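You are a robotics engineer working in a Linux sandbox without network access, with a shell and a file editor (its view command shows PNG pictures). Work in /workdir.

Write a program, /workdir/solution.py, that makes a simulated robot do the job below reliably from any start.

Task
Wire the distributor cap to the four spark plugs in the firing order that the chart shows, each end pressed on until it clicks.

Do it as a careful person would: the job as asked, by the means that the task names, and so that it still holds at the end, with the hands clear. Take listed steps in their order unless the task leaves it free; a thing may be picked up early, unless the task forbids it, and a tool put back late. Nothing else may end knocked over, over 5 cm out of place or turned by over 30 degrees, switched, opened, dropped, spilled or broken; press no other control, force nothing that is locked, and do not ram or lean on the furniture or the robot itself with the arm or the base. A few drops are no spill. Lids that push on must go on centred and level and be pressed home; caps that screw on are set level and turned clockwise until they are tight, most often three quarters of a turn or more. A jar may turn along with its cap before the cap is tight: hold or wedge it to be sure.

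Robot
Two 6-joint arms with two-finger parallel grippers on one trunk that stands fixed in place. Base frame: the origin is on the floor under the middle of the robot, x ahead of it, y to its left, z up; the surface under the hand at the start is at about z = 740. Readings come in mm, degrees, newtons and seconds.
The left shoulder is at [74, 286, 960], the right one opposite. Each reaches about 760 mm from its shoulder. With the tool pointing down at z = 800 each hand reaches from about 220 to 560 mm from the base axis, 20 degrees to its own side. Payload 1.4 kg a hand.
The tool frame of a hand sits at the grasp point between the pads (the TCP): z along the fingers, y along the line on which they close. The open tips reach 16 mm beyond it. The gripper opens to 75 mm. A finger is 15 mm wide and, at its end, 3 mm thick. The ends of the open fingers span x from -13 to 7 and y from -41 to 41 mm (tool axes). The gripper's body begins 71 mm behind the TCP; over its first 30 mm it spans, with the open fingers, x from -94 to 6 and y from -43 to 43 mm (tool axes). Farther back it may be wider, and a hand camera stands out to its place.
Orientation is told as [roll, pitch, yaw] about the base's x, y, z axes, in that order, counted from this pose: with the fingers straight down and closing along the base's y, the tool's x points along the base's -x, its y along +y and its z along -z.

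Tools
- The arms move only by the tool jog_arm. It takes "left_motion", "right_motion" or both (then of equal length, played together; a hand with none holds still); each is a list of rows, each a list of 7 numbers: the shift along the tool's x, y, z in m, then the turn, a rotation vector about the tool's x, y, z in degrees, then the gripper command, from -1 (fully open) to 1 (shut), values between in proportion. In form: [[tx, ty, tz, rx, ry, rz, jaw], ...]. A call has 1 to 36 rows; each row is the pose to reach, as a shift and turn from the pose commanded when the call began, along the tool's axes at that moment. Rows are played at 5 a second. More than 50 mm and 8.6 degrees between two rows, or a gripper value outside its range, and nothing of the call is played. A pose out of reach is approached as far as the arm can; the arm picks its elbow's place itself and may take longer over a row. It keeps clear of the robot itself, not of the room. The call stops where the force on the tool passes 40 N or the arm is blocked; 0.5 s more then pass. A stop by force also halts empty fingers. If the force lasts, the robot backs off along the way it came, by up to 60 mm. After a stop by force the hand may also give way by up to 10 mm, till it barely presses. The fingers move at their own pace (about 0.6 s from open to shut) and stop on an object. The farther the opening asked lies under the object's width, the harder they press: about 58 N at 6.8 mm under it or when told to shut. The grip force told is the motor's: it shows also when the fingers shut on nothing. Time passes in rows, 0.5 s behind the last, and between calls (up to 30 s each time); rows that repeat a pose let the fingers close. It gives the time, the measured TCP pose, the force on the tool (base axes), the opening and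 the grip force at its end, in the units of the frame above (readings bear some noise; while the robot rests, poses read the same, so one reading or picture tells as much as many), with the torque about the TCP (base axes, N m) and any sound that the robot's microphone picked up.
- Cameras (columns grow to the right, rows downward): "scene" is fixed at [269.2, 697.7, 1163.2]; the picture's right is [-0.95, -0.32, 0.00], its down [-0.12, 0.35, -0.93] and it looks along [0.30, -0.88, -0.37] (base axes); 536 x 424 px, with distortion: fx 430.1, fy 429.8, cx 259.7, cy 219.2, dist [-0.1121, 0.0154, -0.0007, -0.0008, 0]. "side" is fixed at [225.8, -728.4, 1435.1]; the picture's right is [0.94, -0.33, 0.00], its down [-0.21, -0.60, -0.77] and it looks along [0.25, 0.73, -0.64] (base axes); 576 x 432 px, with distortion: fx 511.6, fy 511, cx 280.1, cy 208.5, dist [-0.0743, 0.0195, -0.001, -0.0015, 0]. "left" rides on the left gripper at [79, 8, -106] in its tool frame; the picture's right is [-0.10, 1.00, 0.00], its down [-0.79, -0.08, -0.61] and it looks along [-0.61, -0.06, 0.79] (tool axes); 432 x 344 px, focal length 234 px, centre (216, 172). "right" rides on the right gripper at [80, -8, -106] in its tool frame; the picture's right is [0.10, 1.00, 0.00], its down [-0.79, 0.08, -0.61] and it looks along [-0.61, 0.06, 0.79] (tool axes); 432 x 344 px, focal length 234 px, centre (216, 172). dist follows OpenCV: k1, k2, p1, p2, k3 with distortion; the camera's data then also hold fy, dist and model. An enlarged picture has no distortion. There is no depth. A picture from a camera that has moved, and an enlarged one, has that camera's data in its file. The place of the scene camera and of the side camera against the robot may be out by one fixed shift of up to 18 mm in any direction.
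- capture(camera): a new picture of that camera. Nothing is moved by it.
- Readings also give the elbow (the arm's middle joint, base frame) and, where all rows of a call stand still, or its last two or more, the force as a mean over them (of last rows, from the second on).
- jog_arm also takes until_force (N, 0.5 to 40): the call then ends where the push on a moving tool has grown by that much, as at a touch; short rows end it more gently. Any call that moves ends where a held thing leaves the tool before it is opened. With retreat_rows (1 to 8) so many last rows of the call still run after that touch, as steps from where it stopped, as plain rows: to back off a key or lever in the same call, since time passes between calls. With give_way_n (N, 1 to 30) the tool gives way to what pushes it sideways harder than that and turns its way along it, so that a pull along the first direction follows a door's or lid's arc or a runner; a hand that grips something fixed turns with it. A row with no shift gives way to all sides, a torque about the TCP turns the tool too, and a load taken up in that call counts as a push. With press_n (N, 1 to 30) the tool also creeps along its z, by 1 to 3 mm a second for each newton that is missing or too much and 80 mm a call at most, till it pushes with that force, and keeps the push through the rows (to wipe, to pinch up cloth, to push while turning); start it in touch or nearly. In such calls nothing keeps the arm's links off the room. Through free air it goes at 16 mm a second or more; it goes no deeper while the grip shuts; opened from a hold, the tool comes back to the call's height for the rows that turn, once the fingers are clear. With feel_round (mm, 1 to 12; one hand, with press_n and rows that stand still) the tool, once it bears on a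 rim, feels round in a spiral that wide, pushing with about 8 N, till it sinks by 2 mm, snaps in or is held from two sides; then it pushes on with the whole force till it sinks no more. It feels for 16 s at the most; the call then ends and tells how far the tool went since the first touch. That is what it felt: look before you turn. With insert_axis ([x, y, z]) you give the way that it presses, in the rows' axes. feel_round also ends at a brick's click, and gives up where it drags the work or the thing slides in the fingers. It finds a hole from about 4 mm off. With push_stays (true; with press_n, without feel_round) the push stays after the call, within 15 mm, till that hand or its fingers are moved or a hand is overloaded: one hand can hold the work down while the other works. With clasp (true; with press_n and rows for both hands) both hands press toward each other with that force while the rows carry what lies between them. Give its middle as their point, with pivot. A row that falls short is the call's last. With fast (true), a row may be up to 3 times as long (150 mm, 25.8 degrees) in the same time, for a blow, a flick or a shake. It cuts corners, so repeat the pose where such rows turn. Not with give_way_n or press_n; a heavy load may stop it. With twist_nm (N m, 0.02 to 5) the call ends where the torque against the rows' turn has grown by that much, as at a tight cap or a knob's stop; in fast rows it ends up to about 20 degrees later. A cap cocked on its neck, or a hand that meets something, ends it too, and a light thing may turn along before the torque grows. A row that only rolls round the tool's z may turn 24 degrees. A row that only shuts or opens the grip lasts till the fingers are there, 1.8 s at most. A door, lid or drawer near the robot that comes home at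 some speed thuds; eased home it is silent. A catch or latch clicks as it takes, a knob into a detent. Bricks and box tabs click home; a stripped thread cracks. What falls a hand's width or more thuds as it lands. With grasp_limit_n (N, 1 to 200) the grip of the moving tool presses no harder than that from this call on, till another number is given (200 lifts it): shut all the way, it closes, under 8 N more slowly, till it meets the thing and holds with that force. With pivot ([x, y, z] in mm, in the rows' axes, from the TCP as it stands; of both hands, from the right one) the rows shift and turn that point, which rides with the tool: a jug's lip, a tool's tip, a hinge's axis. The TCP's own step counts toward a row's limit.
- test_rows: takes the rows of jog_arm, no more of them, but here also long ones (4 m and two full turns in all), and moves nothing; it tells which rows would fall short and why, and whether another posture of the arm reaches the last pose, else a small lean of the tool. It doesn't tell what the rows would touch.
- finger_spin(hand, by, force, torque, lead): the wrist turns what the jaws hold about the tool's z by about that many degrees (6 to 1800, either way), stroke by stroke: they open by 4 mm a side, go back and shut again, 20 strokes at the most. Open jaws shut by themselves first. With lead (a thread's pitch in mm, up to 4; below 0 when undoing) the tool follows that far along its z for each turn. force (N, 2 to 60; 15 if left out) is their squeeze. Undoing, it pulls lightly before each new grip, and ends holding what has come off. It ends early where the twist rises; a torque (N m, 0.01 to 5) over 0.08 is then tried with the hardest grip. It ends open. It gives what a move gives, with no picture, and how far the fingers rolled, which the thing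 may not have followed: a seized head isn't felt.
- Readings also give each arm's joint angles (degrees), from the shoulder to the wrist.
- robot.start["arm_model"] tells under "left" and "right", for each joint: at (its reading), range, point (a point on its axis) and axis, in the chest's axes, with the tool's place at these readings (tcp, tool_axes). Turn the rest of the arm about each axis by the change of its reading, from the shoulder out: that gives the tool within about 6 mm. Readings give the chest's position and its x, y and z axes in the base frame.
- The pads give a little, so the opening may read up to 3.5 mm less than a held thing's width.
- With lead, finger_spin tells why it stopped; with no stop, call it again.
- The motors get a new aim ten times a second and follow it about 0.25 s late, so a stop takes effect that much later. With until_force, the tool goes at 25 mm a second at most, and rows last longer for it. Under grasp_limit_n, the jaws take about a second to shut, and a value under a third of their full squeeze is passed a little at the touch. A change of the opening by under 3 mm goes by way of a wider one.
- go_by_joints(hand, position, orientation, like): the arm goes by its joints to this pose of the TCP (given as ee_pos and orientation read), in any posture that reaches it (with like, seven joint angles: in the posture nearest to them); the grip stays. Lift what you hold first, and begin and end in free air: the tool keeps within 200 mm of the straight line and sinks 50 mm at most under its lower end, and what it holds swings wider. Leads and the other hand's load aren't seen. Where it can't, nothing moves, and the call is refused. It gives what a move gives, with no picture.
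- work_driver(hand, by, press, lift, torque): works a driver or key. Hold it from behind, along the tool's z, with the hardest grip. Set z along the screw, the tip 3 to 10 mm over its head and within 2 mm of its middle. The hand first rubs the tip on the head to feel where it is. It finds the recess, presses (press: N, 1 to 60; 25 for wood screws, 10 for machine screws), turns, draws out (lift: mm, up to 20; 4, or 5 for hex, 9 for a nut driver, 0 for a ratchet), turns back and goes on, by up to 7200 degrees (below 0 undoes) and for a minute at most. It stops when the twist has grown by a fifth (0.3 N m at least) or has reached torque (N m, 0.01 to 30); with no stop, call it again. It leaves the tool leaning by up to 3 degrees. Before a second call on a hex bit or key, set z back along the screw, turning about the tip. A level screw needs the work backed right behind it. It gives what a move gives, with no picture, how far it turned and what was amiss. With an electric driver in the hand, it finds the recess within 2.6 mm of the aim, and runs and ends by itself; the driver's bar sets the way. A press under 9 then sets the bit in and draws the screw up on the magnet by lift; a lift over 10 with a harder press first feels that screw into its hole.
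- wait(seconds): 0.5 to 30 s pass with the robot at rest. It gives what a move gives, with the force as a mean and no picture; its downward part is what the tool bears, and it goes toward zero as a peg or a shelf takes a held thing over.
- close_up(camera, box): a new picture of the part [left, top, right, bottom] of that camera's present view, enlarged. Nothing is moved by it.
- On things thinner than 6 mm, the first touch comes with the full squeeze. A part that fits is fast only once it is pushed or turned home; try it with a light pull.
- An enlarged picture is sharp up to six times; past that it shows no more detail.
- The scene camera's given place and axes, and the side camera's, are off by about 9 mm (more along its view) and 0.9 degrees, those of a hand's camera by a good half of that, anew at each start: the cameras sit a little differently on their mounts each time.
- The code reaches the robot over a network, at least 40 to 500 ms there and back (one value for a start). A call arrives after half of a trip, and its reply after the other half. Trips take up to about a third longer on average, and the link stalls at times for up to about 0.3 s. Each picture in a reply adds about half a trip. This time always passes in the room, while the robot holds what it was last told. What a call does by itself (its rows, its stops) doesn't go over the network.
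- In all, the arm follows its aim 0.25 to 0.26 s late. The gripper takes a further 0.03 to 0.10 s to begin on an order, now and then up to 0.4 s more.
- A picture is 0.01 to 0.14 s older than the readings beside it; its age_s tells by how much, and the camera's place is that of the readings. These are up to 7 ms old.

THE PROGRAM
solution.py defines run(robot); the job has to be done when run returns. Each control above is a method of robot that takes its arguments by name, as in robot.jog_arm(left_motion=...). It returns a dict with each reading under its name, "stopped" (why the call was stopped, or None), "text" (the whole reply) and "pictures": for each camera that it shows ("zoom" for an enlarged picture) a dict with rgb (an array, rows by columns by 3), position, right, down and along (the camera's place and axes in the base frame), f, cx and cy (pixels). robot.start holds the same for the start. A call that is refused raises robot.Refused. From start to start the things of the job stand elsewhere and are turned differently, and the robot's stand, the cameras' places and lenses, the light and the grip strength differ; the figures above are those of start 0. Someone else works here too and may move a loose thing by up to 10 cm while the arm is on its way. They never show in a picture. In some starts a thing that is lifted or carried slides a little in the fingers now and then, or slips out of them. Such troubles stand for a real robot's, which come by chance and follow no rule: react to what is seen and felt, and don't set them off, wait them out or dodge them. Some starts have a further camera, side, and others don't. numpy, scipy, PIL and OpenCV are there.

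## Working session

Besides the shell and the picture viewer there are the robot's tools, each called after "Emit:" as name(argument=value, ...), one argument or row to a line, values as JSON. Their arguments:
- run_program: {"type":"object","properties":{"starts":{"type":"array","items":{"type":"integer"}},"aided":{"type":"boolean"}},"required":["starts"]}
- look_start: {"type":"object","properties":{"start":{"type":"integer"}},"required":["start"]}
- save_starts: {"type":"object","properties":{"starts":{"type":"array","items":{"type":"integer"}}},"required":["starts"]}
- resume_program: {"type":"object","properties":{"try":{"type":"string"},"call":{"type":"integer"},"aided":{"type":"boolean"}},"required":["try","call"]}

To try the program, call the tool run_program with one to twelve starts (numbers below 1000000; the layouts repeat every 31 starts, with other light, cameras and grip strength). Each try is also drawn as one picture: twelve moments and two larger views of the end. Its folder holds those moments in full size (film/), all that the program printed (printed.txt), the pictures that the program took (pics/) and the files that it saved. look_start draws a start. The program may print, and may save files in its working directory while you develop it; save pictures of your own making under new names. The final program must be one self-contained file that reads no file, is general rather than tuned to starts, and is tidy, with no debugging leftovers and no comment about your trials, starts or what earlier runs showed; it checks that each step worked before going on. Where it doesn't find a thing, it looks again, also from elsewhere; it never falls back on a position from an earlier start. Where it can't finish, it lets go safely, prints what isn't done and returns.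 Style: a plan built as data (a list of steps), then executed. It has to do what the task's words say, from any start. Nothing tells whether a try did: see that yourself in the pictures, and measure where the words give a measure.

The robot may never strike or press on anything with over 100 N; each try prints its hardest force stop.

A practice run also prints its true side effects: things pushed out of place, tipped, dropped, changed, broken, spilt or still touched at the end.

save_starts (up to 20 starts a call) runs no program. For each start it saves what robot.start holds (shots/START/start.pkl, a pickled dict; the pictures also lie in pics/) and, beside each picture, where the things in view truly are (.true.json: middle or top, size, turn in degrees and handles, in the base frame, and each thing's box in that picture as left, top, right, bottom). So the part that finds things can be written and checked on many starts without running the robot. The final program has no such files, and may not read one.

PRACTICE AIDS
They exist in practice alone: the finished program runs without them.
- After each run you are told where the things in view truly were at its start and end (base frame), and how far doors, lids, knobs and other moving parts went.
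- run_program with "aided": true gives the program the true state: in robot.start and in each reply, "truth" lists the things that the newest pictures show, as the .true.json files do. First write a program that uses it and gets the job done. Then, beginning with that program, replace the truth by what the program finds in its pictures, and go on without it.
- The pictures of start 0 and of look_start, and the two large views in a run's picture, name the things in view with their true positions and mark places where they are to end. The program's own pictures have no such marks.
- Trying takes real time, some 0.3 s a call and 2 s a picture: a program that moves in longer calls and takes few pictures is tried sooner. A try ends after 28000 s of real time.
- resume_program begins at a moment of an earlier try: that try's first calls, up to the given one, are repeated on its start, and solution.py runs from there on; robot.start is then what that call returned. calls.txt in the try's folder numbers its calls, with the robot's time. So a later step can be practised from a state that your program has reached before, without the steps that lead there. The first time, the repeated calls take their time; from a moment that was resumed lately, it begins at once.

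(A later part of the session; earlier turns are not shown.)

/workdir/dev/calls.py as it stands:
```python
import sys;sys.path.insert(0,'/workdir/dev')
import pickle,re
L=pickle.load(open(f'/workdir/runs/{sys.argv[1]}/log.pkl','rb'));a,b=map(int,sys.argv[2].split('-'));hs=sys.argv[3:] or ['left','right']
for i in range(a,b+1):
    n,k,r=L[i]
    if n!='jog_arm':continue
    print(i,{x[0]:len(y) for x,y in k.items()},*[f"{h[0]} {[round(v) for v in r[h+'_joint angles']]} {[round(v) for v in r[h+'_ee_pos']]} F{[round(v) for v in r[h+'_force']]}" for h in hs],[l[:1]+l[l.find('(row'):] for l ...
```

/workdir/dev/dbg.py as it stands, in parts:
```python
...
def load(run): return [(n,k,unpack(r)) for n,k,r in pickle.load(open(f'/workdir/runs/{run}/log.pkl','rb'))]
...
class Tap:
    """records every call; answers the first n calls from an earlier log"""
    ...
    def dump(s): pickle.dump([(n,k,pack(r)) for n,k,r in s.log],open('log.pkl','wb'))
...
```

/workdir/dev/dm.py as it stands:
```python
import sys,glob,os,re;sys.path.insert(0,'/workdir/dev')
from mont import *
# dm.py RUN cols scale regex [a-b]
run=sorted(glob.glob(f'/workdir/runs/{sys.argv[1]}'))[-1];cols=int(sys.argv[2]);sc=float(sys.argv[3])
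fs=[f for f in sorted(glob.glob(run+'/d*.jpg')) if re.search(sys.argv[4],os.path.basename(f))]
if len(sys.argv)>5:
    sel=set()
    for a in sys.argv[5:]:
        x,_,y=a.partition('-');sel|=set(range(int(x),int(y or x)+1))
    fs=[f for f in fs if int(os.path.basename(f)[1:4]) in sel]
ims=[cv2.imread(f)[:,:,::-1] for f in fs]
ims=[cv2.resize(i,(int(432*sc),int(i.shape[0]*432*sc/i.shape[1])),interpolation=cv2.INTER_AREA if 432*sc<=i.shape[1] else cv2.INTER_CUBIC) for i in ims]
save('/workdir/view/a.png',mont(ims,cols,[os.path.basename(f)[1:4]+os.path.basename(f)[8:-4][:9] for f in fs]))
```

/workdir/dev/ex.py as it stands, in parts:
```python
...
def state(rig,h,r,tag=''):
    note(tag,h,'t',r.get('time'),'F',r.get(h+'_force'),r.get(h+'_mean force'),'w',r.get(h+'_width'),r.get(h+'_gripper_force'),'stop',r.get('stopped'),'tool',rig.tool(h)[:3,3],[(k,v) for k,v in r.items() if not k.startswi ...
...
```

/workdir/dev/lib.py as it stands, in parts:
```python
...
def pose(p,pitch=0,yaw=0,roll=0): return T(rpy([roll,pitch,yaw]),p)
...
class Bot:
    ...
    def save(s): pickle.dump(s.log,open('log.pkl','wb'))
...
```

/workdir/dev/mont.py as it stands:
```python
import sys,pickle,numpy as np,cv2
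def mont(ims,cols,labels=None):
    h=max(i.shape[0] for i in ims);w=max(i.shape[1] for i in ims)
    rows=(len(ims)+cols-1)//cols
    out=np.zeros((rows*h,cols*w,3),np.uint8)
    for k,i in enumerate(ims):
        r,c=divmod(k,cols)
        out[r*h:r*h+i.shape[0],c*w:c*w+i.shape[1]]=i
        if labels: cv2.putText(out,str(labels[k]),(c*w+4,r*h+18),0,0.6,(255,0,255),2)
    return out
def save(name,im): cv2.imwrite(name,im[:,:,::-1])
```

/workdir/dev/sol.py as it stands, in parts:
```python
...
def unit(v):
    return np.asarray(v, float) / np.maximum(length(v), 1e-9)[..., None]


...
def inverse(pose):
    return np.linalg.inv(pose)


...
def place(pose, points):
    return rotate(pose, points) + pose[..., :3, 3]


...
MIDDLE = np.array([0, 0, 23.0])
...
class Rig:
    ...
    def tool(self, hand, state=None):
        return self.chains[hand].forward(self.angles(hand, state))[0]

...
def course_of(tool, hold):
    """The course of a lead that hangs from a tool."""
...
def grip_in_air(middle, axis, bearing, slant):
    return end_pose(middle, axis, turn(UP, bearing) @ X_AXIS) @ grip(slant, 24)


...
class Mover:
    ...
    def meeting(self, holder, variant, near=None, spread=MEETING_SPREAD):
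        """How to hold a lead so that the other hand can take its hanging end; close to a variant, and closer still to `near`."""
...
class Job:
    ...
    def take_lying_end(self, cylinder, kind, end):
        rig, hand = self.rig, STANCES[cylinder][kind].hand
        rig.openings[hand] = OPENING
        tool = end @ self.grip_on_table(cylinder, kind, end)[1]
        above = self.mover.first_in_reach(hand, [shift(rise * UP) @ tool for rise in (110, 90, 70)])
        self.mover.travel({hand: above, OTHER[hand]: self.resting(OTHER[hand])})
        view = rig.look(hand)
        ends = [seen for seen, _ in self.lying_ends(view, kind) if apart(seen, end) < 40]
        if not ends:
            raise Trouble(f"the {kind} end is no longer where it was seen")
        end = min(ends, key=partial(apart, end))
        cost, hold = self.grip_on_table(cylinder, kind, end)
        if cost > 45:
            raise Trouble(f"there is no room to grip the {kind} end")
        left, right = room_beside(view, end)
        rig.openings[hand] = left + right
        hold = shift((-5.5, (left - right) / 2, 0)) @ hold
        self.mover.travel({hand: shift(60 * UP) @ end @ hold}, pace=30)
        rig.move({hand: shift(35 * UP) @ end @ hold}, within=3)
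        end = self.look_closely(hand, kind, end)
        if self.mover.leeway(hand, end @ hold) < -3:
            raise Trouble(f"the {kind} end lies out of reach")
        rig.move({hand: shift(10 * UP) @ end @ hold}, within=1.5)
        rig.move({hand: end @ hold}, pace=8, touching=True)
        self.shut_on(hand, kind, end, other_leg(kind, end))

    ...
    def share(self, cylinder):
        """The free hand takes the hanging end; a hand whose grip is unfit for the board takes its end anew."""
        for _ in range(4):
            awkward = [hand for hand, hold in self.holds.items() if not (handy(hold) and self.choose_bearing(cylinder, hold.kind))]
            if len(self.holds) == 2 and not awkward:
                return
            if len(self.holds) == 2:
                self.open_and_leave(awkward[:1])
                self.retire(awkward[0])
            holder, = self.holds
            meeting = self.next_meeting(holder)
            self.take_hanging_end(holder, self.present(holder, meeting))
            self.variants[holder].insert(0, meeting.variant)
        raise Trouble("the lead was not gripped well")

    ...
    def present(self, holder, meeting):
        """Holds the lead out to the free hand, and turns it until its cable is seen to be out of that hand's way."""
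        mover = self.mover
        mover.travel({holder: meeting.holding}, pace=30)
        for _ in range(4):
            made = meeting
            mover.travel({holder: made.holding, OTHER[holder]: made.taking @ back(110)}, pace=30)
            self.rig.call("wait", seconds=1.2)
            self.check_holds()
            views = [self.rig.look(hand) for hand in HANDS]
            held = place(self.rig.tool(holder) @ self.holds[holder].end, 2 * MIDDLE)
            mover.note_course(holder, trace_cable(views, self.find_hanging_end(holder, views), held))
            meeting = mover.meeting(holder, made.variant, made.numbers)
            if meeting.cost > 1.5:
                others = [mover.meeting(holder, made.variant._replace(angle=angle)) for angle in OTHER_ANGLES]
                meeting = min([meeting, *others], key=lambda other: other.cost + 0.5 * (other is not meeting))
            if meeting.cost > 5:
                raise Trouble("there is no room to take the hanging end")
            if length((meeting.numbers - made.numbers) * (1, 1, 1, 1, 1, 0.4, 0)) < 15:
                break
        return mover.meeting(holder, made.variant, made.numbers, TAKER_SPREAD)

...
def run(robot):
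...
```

```bash
cd /workdir/dev; export OMP_NUM_THREADS=1; cp sol.py sol_033.py; cat > t59.py <<'E'
from dbg import *
import io,contextlib
OUT=[]
def hook(name):
    def deco(f):
        old=getattr(Job,name);setattr(Job,name,lambda *a,**k:f(old,*a,**k))
    return deco
S={}
@hook('find_hanging_end')
def _(old,job,holder,views):
    r=old(job,holder,views);S['look']=dict(k=len(job.rig.robot.log)-1,poses=[v.pose.copy() for v in views],end=r,tool=job.rig.tool(holder),hold=job.holds[holder]);S.setdefault('looks',[]).append(S['look']);return r
@hook('take_hanging_end')
def _(old,job,holder,meeting):
    rig=job.rig;o=dict(run=RUN,k=len(rig.robot.log)-1,holder=holder,hold=job.holds[holder],tool=rig.tool(holder),course=course_of(rig.tool(holder),job.holds[holder]),meeting=tuple(meeting),state=rig.state.copy(),looks=S.pop('looks',[]),steps=[],wired=list(job.wired),balances=rig.balances)
    o['hold']=tuple(o['hold'])
    for l in o['looks']:l['hold']=tuple(l['hold'])
    o['meeting']=(meeting.cost,tuple(meeting.variant),*meeting[2:])
    S['o']=o;OUT.append(o)
    try: old(job,holder,meeting);o['res']='ok'
    except Trouble as e:o['res']=str(e);raise
    finally:S.pop('o')
@hook('look_closely')
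def _(old,job,hand,kind,end):
    r=old(job,hand,kind,end)
    if 'o' in S:S['o']['steps'].append((job.rig.tool(hand),end,r))
    return r
for RUN in sys.argv[1:]:
    try:
        with contextlib.redirect_stdout(io.StringIO()):run(Tap(None,RUN,9999))
    except (StopIteration,AssertionError) as e:print('stop',RUN,repr(e))
    print(RUN,len(OUT),flush=True)
    pickle.dump(OUT,open('takes.pkl','wb'))
E
time python3 t59.py 033_start167 033_start183 033_start179 033_start177
```

```text
033_start167 9
033_start183 16
033_start179 22
033_start177 31
real	9m12.509s
user	9m6.139s
sys	0m3.416s
```

```bash
cd /workdir/dev; export OMP_NUM_THREADS=1; cat > t60.py <<'E'
from dbg import *
T=pickle.load(open('takes.pkl','rb'))
np.set_printoptions(precision=0)
for o in T:
    c=o['course'];n=o['meeting'][2]
    tool=grip_in_air(c[0],unit(c[1]-c[0]),n[4]+n[5],n[6])
    p=place(inverse(tool),c)
    dod=[(place(inverse(t),place(e,MIDDLE)).round().astype(int).tolist(),place(inverse(t),place(r,MIDDLE)).round().astype(int).tolist()) for t,e,r in o['steps']]
    print(o['run'][9:],o['k'],o['res'][:30],'slant',round(n[6]),[d[1] for d in dod])
    print('    ',' '.join('(%d,%d,%d)'%tuple(q) for q in p[1:15]))
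E
python3 t60.py
```

```text
167 42 ok slant 72 [[-2, -5, 77], [7, 3, 40], [-2, 0, 0]]
     (-20,0,-6) (-34,0,-11) (-48,-1,-16) (-61,-2,-21) (-75,-3,-25) (-88,-6,-30) (-102,-9,-35) (-115,-11,-41) (-125,-8,-52) (-131,-6,-64) (-133,-2,-78) (-131,6,-90) (-129,18,-97) (-126,32,-95)
167 103 ok slant 72 [[2, -1, 80], [3, 0, 37], [-2, 0, 2]]
     (-20,0,-6) (-34,-3,-9) (-48,-5,-5) (-62,-7,-1) (-76,-9,1) (-88,-10,9) (-99,-11,18) (-110,-14,28) (-120,-17,37) (-133,-21,44) (-145,-28,47) (-154,-40,47) (-163,-50,43) (-166,-57,31)
167 119 the orange end is not seen wel slant 70 [[-4, -1, 82], [7, 15, 54]]
     (-20,0,-7) (-31,-7,-13) (-40,-17,-18) (-46,-29,-23) (-51,-42,-28) (-57,-54,-32) (-67,-64,-37) (-78,-72,-42) (-89,-81,-45) (-101,-87,-51) (-115,-85,-56) (-125,-79,-64) (-134,-72,-72) (-141,-62,-80)
167 138 the orange end is not seen wel slant 68 [[4, 1, 83], [-1, -1, 42]]
     (-20,0,-8) (-32,-3,-15) (-36,-15,-22) (-39,-29,-27) (-43,-42,-29) (-48,-56,-32) (-54,-69,-35) (-60,-81,-39) (-69,-92,-42) (-81,-100,-46) (-94,-102,-50) (-109,-103,-52) (-121,-97,-56) (-133,-90,-59)
167 163 the hanging orange end did not slant 66 [[4, 6, 80], [-2, 0, 41], [0, 0, 20], [-2, 0, 22], [-5, 0, 25]]
     (-20,0,-8) (-33,4,-13) (-44,13,-14) (-47,27,-17) (-47,41,-20) (-50,55,-20) (-55,69,-20) (-59,83,-20) (-67,95,-21) (-78,104,-20) (-92,107,-19) (-106,107,-15) (-118,99,-11) (-130,92,-8)
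167 193 ok slant 72 [[-2, 0, 80], [1, 4, 40], [-5, -2, 15], [-4, -1, 9], [-3, 1, 4]]
     (-20,0,-6) (-33,-5,-11) (-40,-16,-16) (-43,-29,-21) (-42,-42,-28) (-42,-54,-36) (-43,-66,-45) (-47,-76,-54) (-53,-85,-64) (-62,-93,-72) (-74,-92,-80) (-86,-88,-87) (-98,-80,-91) (-107,-70,-95)
167 263 ok slant 74 [[-2, 1, 86], [1, -2, 40], [1, 0, -1]]
     (-21,0,-6) (-35,0,-10) (-49,0,-14) (-62,1,-18) (-76,4,-23) (-89,8,-25) (-103,12,-28) (-117,14,-30) (-131,17,-32) (-146,18,-32) (-160,19,-30) (-172,18,-22) (-181,16,-11) (-185,10,1)
167 291 ok slant 66 [[-4, 0, 80], [-2, -1, 38], [4, 1, 0]]
     (-20,0,-8) (-33,0,-15) (-46,0,-21) (-60,0,-24) (-74,0,-27) (-88,-1,-30) (-102,-3,-34) (-115,-7,-38) (-129,-12,-41) (-142,-16,-45) (-153,-15,-54) (-159,-7,-64) (-163,4,-72) (-164,17,-77)
167 361 ok slant 74 [[0, 6, 81], [0, 0, 42], [2, -1, -1]]
     (-21,0,-6) (-35,1,-6) (-50,1,-7) (-64,1,-5) (-78,4,-3) (-92,6,-1) (-105,10,3) (-118,13,9) (-132,17,12) (-146,20,13) (-160,20,15) (-174,17,15) (-184,7,17) (-187,-5,23)
183 46 ok slant 74 [[-2, 5, 80], [1, 1, 42], [2, 1, 0]]
     (-21,0,-5) (-34,-1,-11) (-47,-2,-17) (-60,-4,-22) (-74,-7,-28) (-87,-10,-33) (-100,-12,-39) (-113,-15,-44) (-127,-18,-49) (-140,-16,-55) (-152,-10,-56) (-161,1,-57) (-166,15,-58) (-165,29,-59)
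183 106 ok slant 77 [[-1, 3, 84], [2, 0, 36], [2, 0, -1]]
     (-21,0,-4) (-35,0,-7) (-49,0,-12) (-62,-3,-18) (-72,-10,-25) (-82,-17,-33) (-94,-24,-38) (-106,-31,-43) (-119,-37,-43) (-131,-44,-42) (-143,-51,-36) (-154,-55,-28) (-159,-56,-14) (-158,-54,0)
183 122 the right hand does not hold t slant 69 [[-6, -1, 82], [-2, 2, 40], [0, -4, 8], [2, -4, 2]]
     (-20,0,-8) (-34,0,-11) (-48,0,-15) (-61,-1,-20) (-75,-3,-26) (-88,-4,-31) (-100,-9,-38) (-110,-10,-48) (-121,-11,-58) (-130,-13,-69) (-139,-13,-80) (-147,-5,-90) (-151,7,-96) (-148,21,-97)
183 140 the right hand does not hold t slant 67 [[3, 2, 79], [-1, -2, 39], [1, -4, 4]]
     (-20,0,-8) (-33,-1,-14) (-47,-1,-17) (-61,-2,-21) (-75,-2,-26) (-88,-2,-31) (-101,-3,-37) (-113,-3,-45) (-125,-6,-54) (-135,-8,-64) (-144,-9,-75) (-150,-2,-87) (-149,9,-94) (-147,24,-95)
183 160 ok slant 66 [[-5, 3, 84], [1, -1, 44], [1, 2, -2]]
     (-20,0,-8) (-33,1,-13) (-47,3,-17) (-61,7,-17) (-74,12,-20) (-87,19,-22) (-99,28,-24) (-109,37,-26) (-120,47,-28) (-133,52,-27) (-147,51,-23) (-157,42,-18) (-165,33,-9) (-172,24,0)
183 218 ok slant 74 [[4, 1, 73], [1, 1, 37], [3, -2, 0]]
     (-21,0,-6) (-35,-2,-4) (-48,-1,1) (-63,0,3) (-77,0,5) (-91,2,7) (-105,4,7) (-120,7,7) (-134,9,10) (-147,12,14) (-161,15,17) (-172,8,24) (-182,0,30) (-182,-13,36)
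183 281 ok slant 78 [[-2, -3, 87], [5, 3, 41], [1, 0, 0]]
     (-21,0,-4) (-35,0,-7) (-49,0,-10) (-63,-1,-14) (-77,-2,-18) (-91,-4,-23) (-104,-7,-27) (-116,-9,-35) (-129,-8,-42) (-140,-2,-49) (-146,7,-58) (-150,19,-65) (-146,31,-72) (-136,41,-69)
179 42 ok slant 73 [[0, 0, 82], [2, -6, 40], [3, 0, -1]]
     (-21,0,-6) (-35,1,-9) (-49,2,-11) (-63,2,-10) (-78,2,-9) (-92,1,-8) (-107,1,-7) (-121,1,-4) (-135,2,0) (-147,8,4) (-159,17,4) (-168,28,0) (-171,40,-6) (-166,50,-15)
179 62 the hanging orange end did not slant 65 [[-6, -2, 81], [3, 0, 43], [2, 0, 8], [0, -1, 11], [0, -1, 12]]
     (-19,0,-9) (-33,2,-12) (-47,5,-16) (-58,13,-21) (-68,23,-23) (-77,35,-26) (-87,44,-29) (-101,49,-31) (-115,47,-31) (-128,47,-24) (-138,47,-14) (-149,46,-4) (-159,42,5) (-165,33,14)
179 84 ok slant 66 [[0, -2, 83], [0, -1, 40], [0, -1, 1]]
     (-20,0,-9) (-33,2,-14) (-45,6,-20) (-57,13,-24) (-67,24,-25) (-76,36,-26) (-87,44,-28) (-100,50,-25) (-114,47,-20) (-127,45,-16) (-140,41,-9) (-150,37,0) (-161,30,6) (-170,21,13)
179 141 ok slant 74 [[-4, -2, 81], [4, 1, 41], [1, 1, -1]]
     (-21,0,-6) (-35,0,-10) (-48,0,-14) (-61,0,-20) (-74,4,-26) (-87,7,-32) (-100,11,-39) (-113,14,-44) (-127,17,-46) (-141,20,-46) (-154,18,-41) (-164,11,-33) (-172,6,-21) (-171,0,-8)
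179 232 ok slant 66 [[4, -4, 81], [-4, -2, 42], [2, 0, 0]]
     (-20,0,-8) (-34,0,-12) (-48,1,-13) (-62,-1,-10) (-75,-5,-6) (-89,-9,-3) (-103,-11,-1) (-118,-11,0) (-132,-11,0) (-146,-13,-1) (-160,-14,-6) (-174,-12,-9) (-186,-3,-7) (-189,8,0)
179 291 ok slant 70 [[-1, -3, 84], [-1, 1, 42], [1, 1, 0]]
     (-20,0,-7) (-34,0,-12) (-47,0,-17) (-61,2,-22) (-75,4,-26) (-88,7,-31) (-99,12,-39) (-109,18,-47) (-119,24,-56) (-130,27,-65) (-141,28,-74) (-150,19,-82) (-154,7,-89) (-152,-5,-93)
177 42 ok slant 74 [[-8, -4, 83], [4, -1, 38], [1, -3, 2]]
     (-21,0,-6) (-34,0,-12) (-46,-3,-18) (-59,-5,-25) (-72,-7,-32) (-84,-10,-39) (-97,-12,-46) (-109,-14,-53) (-122,-17,-59) (-135,-18,-65) (-148,-16,-71) (-158,-6,-75) (-163,6,-75) (-162,21,-72)
177 103 ok slant 74 [[10, 1, 64], [-2, 1, 40], [0, -1, 0]]
     (-21,0,-6) (-35,0,-10) (-49,-1,-11) (-63,0,-10) (-78,1,-9) (-92,2,-7) (-107,3,-6) (-121,3,-5) (-136,4,-4) (-150,5,-3) (-163,6,2) (-172,2,13) (-176,-7,23) (-176,-18,31)
177 207 ok slant 74 [[-1, -1, 84], [-3, 3, 42], [2, -1, -4]]
     (-21,0,-6) (-35,0,-10) (-48,-1,-14) (-62,-2,-18) (-76,-2,-22) (-90,-2,-25) (-105,-1,-25) (-119,0,-21) (-133,0,-17) (-146,0,-11) (-157,-1,-1) (-161,2,11) (-158,8,24) (-150,11,35)
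177 233 the hanging orange end did not slant 71 [[0, 1, 83], [3, 1, 42], [-2, 0, 18], [-4, 1, 22]]
     (-20,0,-7) (-33,4,-13) (-44,10,-20) (-51,21,-27) (-58,33,-28) (-67,44,-24) (-76,54,-18) (-84,62,-10) (-93,68,0) (-100,71,12) (-106,71,25) (-108,65,38) (-111,57,49) (-112,45,58)
177 259 the hanging orange end did not slant 67 [[0, -3, 81], [1, 0, 41], [-2, 2, 21], [-6, 3, 27], [-11, 5, 34]]
     (-20,0,-8) (-33,1,-14) (-45,7,-19) (-53,18,-24) (-61,30,-22) (-68,40,-16) (-75,51,-9) (-83,59,0) (-91,66,9) (-101,72,19) (-110,77,29) (-118,81,40) (-127,83,51) (-135,79,62)
177 309 ok slant 69 [[-10, 1, 83], [0, -4, 43], [2, 3, 1]]
     (-20,0,-7) (-34,-1,-12) (-46,-3,-19) (-59,-4,-25) (-72,-6,-32) (-85,-8,-38) (-98,-11,-44) (-111,-14,-49) (-125,-17,-52) (-139,-14,-51) (-152,-11,-45) (-164,-9,-37) (-171,-3,-26) (-177,2,-14)
177 373 ok slant 75 [[-7, 0, 84], [7, -4, 39], [0, 3, 2], [0, 0, 1], [1, 0, 0]]
     (-21,0,-5) (-35,1,-9) (-49,0,-8) (-63,-1,-7) (-78,-3,-7) (-92,-6,-6) (-106,-9,-4) (-120,-13,-2) (-134,-17,0) (-147,-20,3) (-159,-17,10) (-168,-11,20) (-167,-1,31) (-162,11,32)
177 409 the hanging orange end did not slant 60 [[-6, 4, 92], [-8, 0, 42], [-9, 4, 32]]
     (-18,0,-11) (-31,5,-14) (-41,15,-17) (-50,27,-19) (-57,40,-20) (-64,52,-20) (-70,65,-21) (-79,77,-23) (-90,86,-23) (-103,93,-21) (-115,100,-19) (-129,96,-17) (-135,83,-14) (-138,69,-13)
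177 423 the hanging orange end did not slant 66 []
     (-20,0,-8) (-33,0,-13) (-48,0,-15) (-62,2,-13) (-75,3,-6) (-86,5,1) (-97,5,10) (-106,6,22) (-116,8,32) (-127,13,40) (-137,20,48) (-147,25,57) (-159,27,66) (-173,23,65)
```

```bash
cd /workdir/dev; export OMP_NUM_THREADS=1; cat > t61.py <<'E'
from dbg import *
L=load('033_start167')
for k in range(162,174):print(k,L[k][0],list(L[k][2].get('pictures') or {}))
L=load('033_start177')
for k in range(258,270):print(k,L[k][0],list(L[k][2].get('pictures') or {}))
E
python3 t61.py; ls ../runs/033_start167/pics | sed -n 1,5p; ls ../runs/033_start167/pics | wc -l; ls ../runs/033_start167/film
```

```text
162 capture ['left']
163 capture ['right']
164 jog_arm []
165 close_up ['zoom']
166 jog_arm []
167 close_up ['zoom']
168 jog_arm []
169 close_up ['zoom']
170 jog_arm []
171 close_up ['zoom']
172 jog_arm []
173 close_up ['zoom']
258 capture ['left']
259 capture ['right']
260 jog_arm []
261 close_up ['zoom']
262 jog_arm []
263 close_up ['zoom']
264 jog_arm []
265 close_up ['zoom']
266 jog_arm []
267 close_up ['zoom']
268 jog_arm []
269 close_up ['zoom']
000_left.json
000_left.png
000_right.json
000_right.png
000_scene.json
302
00_0s.png
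01_30s.png
02_57s.png
03_98s.png
04_140s.png
05_179s.png
06_261s.png
07_329s.png
08_462s.png
09_635s.png
10_706s.png
11_827s.png
```

```bash
cd /workdir; sed -n 166,176p runs/033_start167/calls.txt | cut -c1-150; python3 dev/calls.py 033_start167 164-172; cat > solution.py <<'E'
import pickle
import numpy as np
def run(robot):
    out={}
    for c in ('left','right','scene','side'):
        try:out[c]=robot.capture(camera=c)['pictures'][c]
        except Exception as e:print(c,e)
    p=np.array(robot.start['right_ee_pos'])+[0,0,30]
    for c in ('left','scene','side'):
        if c not in out:continue
        q=out[c];d=p-np.array(q['position']);z=d@q['along'];u=q['cx']+q['f']*(d@q['right'])/z;v=q['cy']+q['f']*(d@q['down'])/z;h=q['f']*110/z
        H,W=q['rgb'].shape[:2];u=np.clip(u,h,W-h);v=np.clip(v,.8*h,H-.8*h)
        try:out[c+'_zoom']=robot.close_up(camera=c,box=[int(u-h),int(v-.8*h),int(u+h),int(v+.8*h)])['pictures']['zoom']
        except Exception as e:print(c,e)
    pickle.dump((out,{k:v for k,v in robot.start.items() if k!='pictures'}),open('out.pkl','wb'))
E
```

```text
166 334.9 s close_up
167 337.6 s jog_arm
168 338.0 s close_up
169 340.8 s jog_arm
170 341.1 s close_up
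171 343.6 s jog_arm
172 344.0 s close_up
173 346.5 s jog_arm
174 346.9 s close_up
175 349.9 s jog_arm
176 356.0 s jog_arm
164 {'r': 4} l [21, -15, 0, 115, 54, 61, -105] [343, 146, 1021] F[2, 1, -1] r [32, 35, 0, 145, -76, 31, -4] [304, 20, 850] F[0, 0, 1] [] 
166 {'r': 4} l [21, -15, 0, 115, 54, 61, -105] [343, 146, 1021] F[0, 0, 0] r [38, 40, 0, 139, -77, 35, -1] [297, 60, 841] F[-1, -1, 2] [] 
168 {'r': 4} l [21, -15, 0, 115, 54, 61, -105] [343, 146, 1021] F[1, 1, 0] r [43, 43, 0, 132, -76, 36, -1] [294, 99, 841] F[0, -1, 0] [] 
170 {'r': 3} l [21, -15, 0, 115, 54, 61, -105] [343, 146, 1021] F[0, 0, 1] r [44, 46, 0, 126, -74, 33, -2] [294, 118, 841] F[-1, 0, 0] [] 
172 {'r': 3} l [21, -15, 0, 115, 54, 61, -105] [343, 146, 1021] F[0, 0, 0] r [47, 48, 0, 124, -74, 36, 0] [289, 139, 840] F[0, -1, 1] [] 
```

Emit:
resume_program(
  try="runs/033_start167",
  call=171,
  aided=true,
)

```text
start 167: the program ran to its end; ended at 348 s after 7 calls; force stops 0; side effects: ig lead a is still touched; ig lead is still touched; picture: runs/034_start167/film.png
truly, at the start (base frame, mm): ignition lead middle [430.0, 209.0, 745.0]; black lead end middle [328.0, 222.0, 748.0], turned -84.0 degrees; orange lead end middle [333.0, 175.0, 749.0], turned -84.0 degrees; ignition lead middle [416.0, 107.0, 745.0]; black lead end middle [316.0, 95.0, 748.0], turned -70.0 degrees; orange lead end middle [323.0, 69.0, 749.0], turned -80.0 degrees; ignition lead middle [395.0, -168.0, 775.0]; black lead end middle [307.0, -130.0, 749.0], turned -67.0 degrees; orange lead end middle [325.0, -174.0, 749.0], turned -68.0 degrees; ignition lead middle [576.0, -367.0, 745.0]; black lead end middle [476.0, -341.0, 748.0], turned -91.0 degrees; orange lead end middle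 [476.0, -388.0, 749.0], turned -91.0 degrees
truly, at the end (base frame, mm): ignition lead middle [457.0, -40.0, 942.0]; black lead end middle [529.0, -88.0, 883.0], turned 171.0 degrees; orange lead end middle [418.0, 12.0, 824.0], turned -115.0 degrees; ignition lead middle [400.0, 134.0, 745.0]; black lead end middle [307.0, 94.0, 749.0], turned -53.0 degrees; orange lead end middle [327.0, 65.0, 749.0], turned -60.0 degrees; ignition lead middle [250.0, 113.0, 960.0]; black lead end middle [342.0, 142.0, 1021.0], turned -117.0 degrees; orange lead end middle [288.0, 136.0, 843.0], turned -157.0 degrees; ignition lead middle [576.0, -367.0, 745.0]; black lead end middle [476.0, -341.0, 748.0], turned -91.0 degrees; orange lead end middle [476.0, -388.0, 749.0], turned -91.0 degrees
```

```bash
cd /workdir/dev; python3 - <<'E'
from dbg import *
o,r=pickle.load(open('/workdir/runs/034_start167/out.pkl','rb'))
ks=[k for k in o]
save('/workdir/view/a.png',mont([cv2.resize(o[k]['rgb'],(480,384)) for k in ks],3,ks))
E
```

```text
(no output)
```

View /workdir/view/a.png

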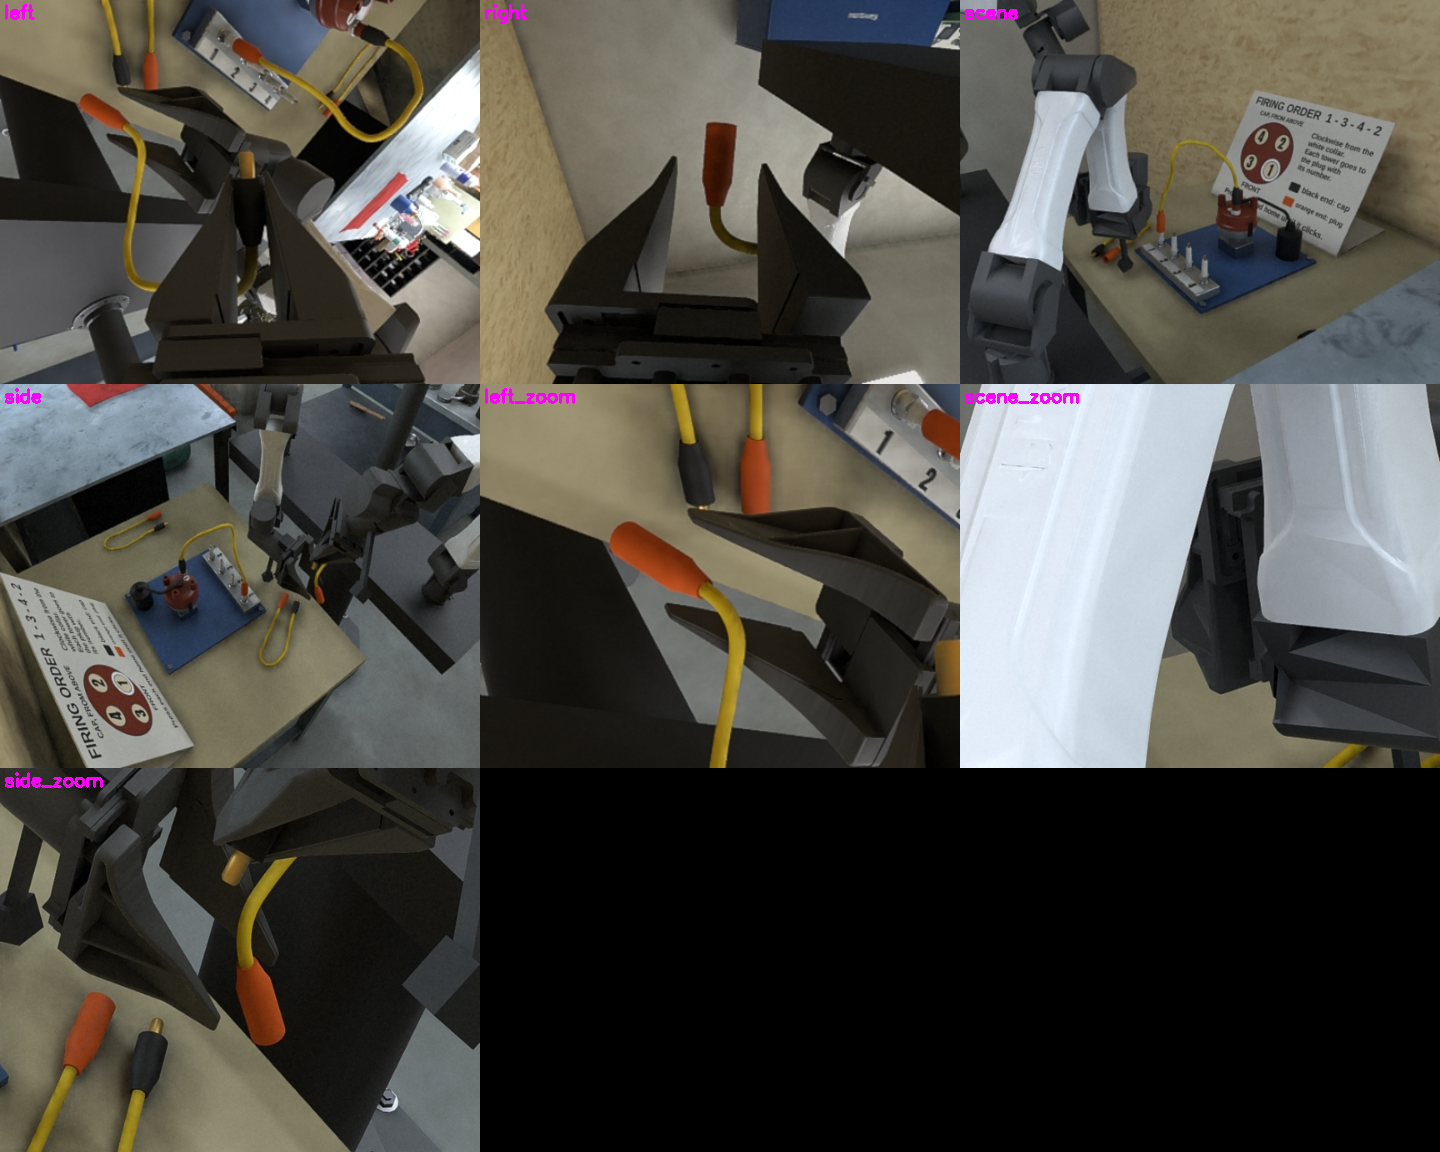

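```bash
cd /workdir/dev; python3 dm.py 033_start183 6 0.6 "trace|look_closely" 116-170; sed -n '/^\[11[3-9]\]/,/^\[17[0-9]\]/p' ../runs/033_start183/notes.txt | grep "expect\|found\|look_closely\|TROUBLE\|shut\|width\|!!" | cut -c1-190
```

```text
[113]   width 15.5 slant 76
[122]   expect [378.6 146.7 908.1] [0.2, -0.44, 0.87] true [('b', [356.0, 232.0, 1027.0], 51), ('o', [379.0, 162.0, 906.0], 30)]
[122]   found [377.2 160.6 908.3] [0.39, -0.36, 0.85]
[124]   locate look_closely 0.89 step [ 2.5  0.1  3.9  1.8 -0.8  0. ] at [380.4 157.9 910.3] axis [0.36, -0.37, 0.86]
[126]   locate look_closely 0.97 step [-0.5 -0.9  0.4  1.1 -0.1 -0. ] at [379.6 157.4 910.9] axis [0.34, -0.39, 0.86]
[128]   locate look_closely 0.91 step [ 3.   6.2 -0.9 -2.6 -1.1 -0. ] at [385.6 160.  908.6] axis [0.36, -0.34, 0.87]
[130]   locate look_closely 0.92 step [ 3.3  0.8 -0.6 -2.2 -0.9 -0. ] at [388.  159.  906.4] axis [0.38, -0.31, 0.87]
[130]   shut right orange middle in tool [ 2.2 -3.6  2. ]
[131]   width 35.3 slant 71
[131] TROUBLE share (3,) the right hand does not hold the orange end
[140]   expect [389.  189.2 800.8] [0.37, -0.45, 0.82] true [('b', [351.0, 264.0, 971.0], 76)]
[140]   found [392.1 209.7 813.1] [0.38, -0.46, 0.8]
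[142]   locate look_closely 0.96 step [-0.8 -4.8 -0.4 -3.8 -0.4 -0. ] at [387.9 207.3 813.2] axis [0.43, -0.41, 0.8]
[144]   locate look_closely 0.92 step [ 0.9 -0.9  0.9 -1.1  0.2  0. ] at [388.1 205.8 813.4] axis [0.44, -0.4, 0.8]
[144]   locate look_closely 0.92 step [-0.1 -1.3 -0.1 -0.  -0.   0. ] at [388.4 206.  813.4] axis [0.49, -0.35, 0.8]
[146]   locate look_closely 0.87 step [ 4.7  2.9  0.4 -1.9 -2.1 -0. ] at [393.3 206.2 810.9] axis [0.49, -0.3, 0.82]
[146]   shut right orange middle in tool [ 1.  -4.   3.7]
[147]   width 34.0 slant 71
[147] TROUBLE share (3,) the right hand does not hold the orange end
[156]   expect [395.3 154.1 893.2] [0.21, -0.46, 0.86] true [('b', [355.0, 235.0, 1020.0], 52)]
[156]   found [394.5 169.1 887.1] [0.31, -0.34, 0.89]
[160]   expect [300.  104.6 896.7] [-0.3, -0.35, 0.89] true [('b', [355.0, 153.0, 1030.0], 52)]
[160]   found [299.7  97.5 895.1] [-0.29, -0.32, 0.9]
[162]   locate look_closely 0.88 step [-1.1 -5.2  2.  -1.4  1.  -0. ] at [295.7 101.  897.4] axis [-0.28, -0.35, 0.89]
[164]   locate look_closely 0.88 step [-0.8 -0.5  0.7 -0.2  0.1  0. ] at [295.6 101.6 898.4] axis [-0.28, -0.36, 0.89]
[166]   locate look_closely 0.88 step [ 1.1  0.4  0.8 -0.4  0.1  0. ] at [295.1 100.3 898.6] axis [-0.27, -0.36, 0.89]
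[166]   shut right orange middle in tool [ 1.3  1.8 -2. ]
[167]   width 16.4 slant 66
```

View /workdir/view/a.png

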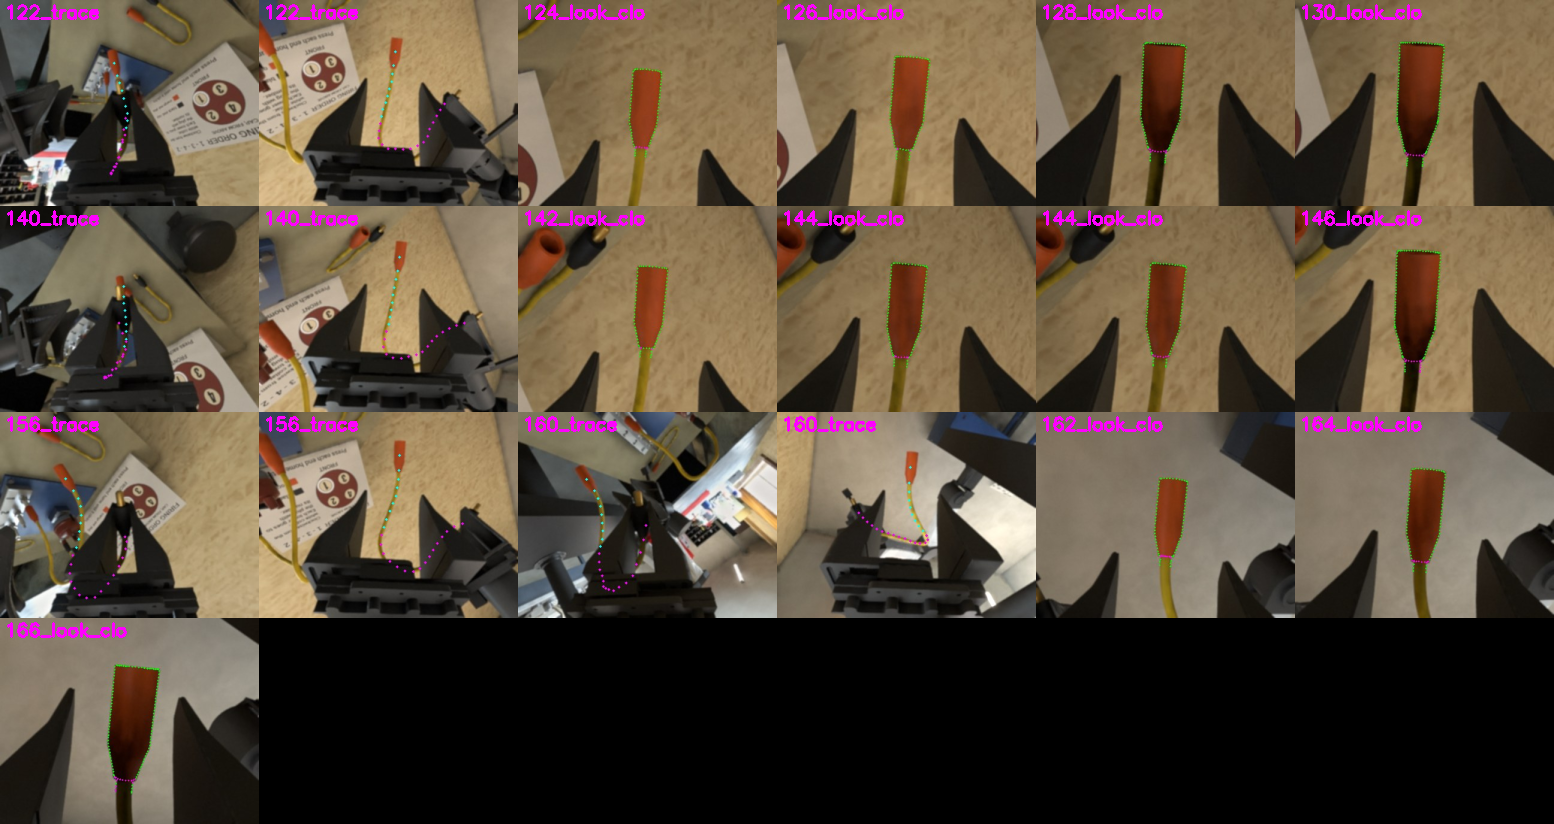

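```bash
cd /workdir/dev; python3 - <<'E'
import pickle
L=pickle.load(open('/workdir/runs/033_start183/log.pkl','rb'))
for k in (129,131,132,147,148,167):
    n,a,r=L[k];print(k,n,{x:(len(y),y[-1][-1]) for x,y in a.items()} if n=='jog_arm' else '',r.get('time'),r.get('right_width'),r.get('right_gripper_force'),r.get('right_force'),r.get('left_force'),r.get('right_joint angles'))
print(L[131][2]['text'][:1500])
E
grep -h "width" ../runs/0[23]*/notes.txt | awk '{w=$3+0; if (w>19.5||w<12) print FILENAME, $0}' | head -40
```

```text
129 jog_arm {'right_motion': (2, -0.22666666666666657)} 203.4 45.5 0.1 [-2.9, -4.5, 0.9] [-0.9, -0.4, -0.5] [55.2, 30.4, 0.0, 106.0, -21.2, 98.3, 34.7]
131 jog_arm {'right_motion': (2, 1.0)} 205.6 35.3 53.1 [-0.1, -0.8, 0.0] [-1.4, -0.3, -1.5] [55.3, 30.3, 0.0, 106.0, -21.2, 98.7, 34.6]
132 jog_arm {'right_motion': (2, -0.19999999999999996)} 206.8 45.4 0.0 [-1.1, -1.5, 1.0] [-1.9, 0.0, -1.3] [55.2, 30.3, 0.0, 106.0, -21.1, 98.4, 34.7]
147 jog_arm {'right_motion': (2, 1.0)} 237.3 34.0 52.9 [-1.6, -0.5, 1.1] [-0.8, -0.6, -1.4] [54.1, 51.0, 0.0, 98.0, -35.4, 86.3, 35.8]
148 jog_arm {'right_motion': (2, -0.19999999999999996)} 238.3 45.0 0.1 [-1.1, -0.7, 0.7] [-1.5, -0.4, -1.0] [54.2, 51.0, 0.0, 98.0, -35.6, 86.6, 35.8]
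167 jog_arm {'right_motion': (2, 1.0)} 283.6 16.4 52.9 [0.6, -0.8, 0.8] [-1.7, -0.2, -1.3] [46.5, 30.2, 0.0, 138.6, -75.0, 41.7, -26.4]
time: 205.6
left_ee_pos: [360.0, 232.1, 1024.1]
left_orientation: [0.6, -23.1, -58.6]
left_force: [-1.4, -0.3, -1.5]
left_mean force: [-1.13, -0.41, -1.08]
left_torque: [0.06, -0.01, 0.01]
left_width: 15.5
left_gripper_force: 53.2
left_joint angles: [9.5, 0.1, 0.0, 94.2, 69.7, 73.2, -46.6]
left_elbow: [80.1, 296.9, 1224.0]
right_ee_pos: [384.3, 168.3, 916.2]
right_orientation: [47.6, -51.4, -8.8]
right_force: [-0.1, -0.8, 0.0]
right_mean force: [-0.49, -1.1, 0.25]
right_torque: [0.0, 0.01, 0.0]
right_width: 35.3
right_gripper_force: 53.1
right_joint angles: [55.3, 30.3, 0.0, 106.0, -21.2, 98.7, 34.6]
right_elbow: [147.1, -174.0, 1187.9]
right joints allow a turn about the tool's z of: [80.0, -150.0]
chest position: [0.1, -0.0, 960.0]
chest axes: [[1.0, 0.0, 0.0], [0.0, 1.0, 0.0], [0.0, 0.0, 1.0]]
stops so far: 2
- [445]   width 0.0 slant 78
- [98]   width 35.4 slant 73
- [178]   width 35.2 slant 68
- [212]   width 35.4 slant 70
- [190]   width 35.7 slant 74
-     finally: say('  width',job.rig.width(hand),'slant',round(angle_between(job.holds[hand].end[:3,2],-UP)))
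- [131]   width 35.3 slant 71
- [147]   width 34.0 slant 71
```

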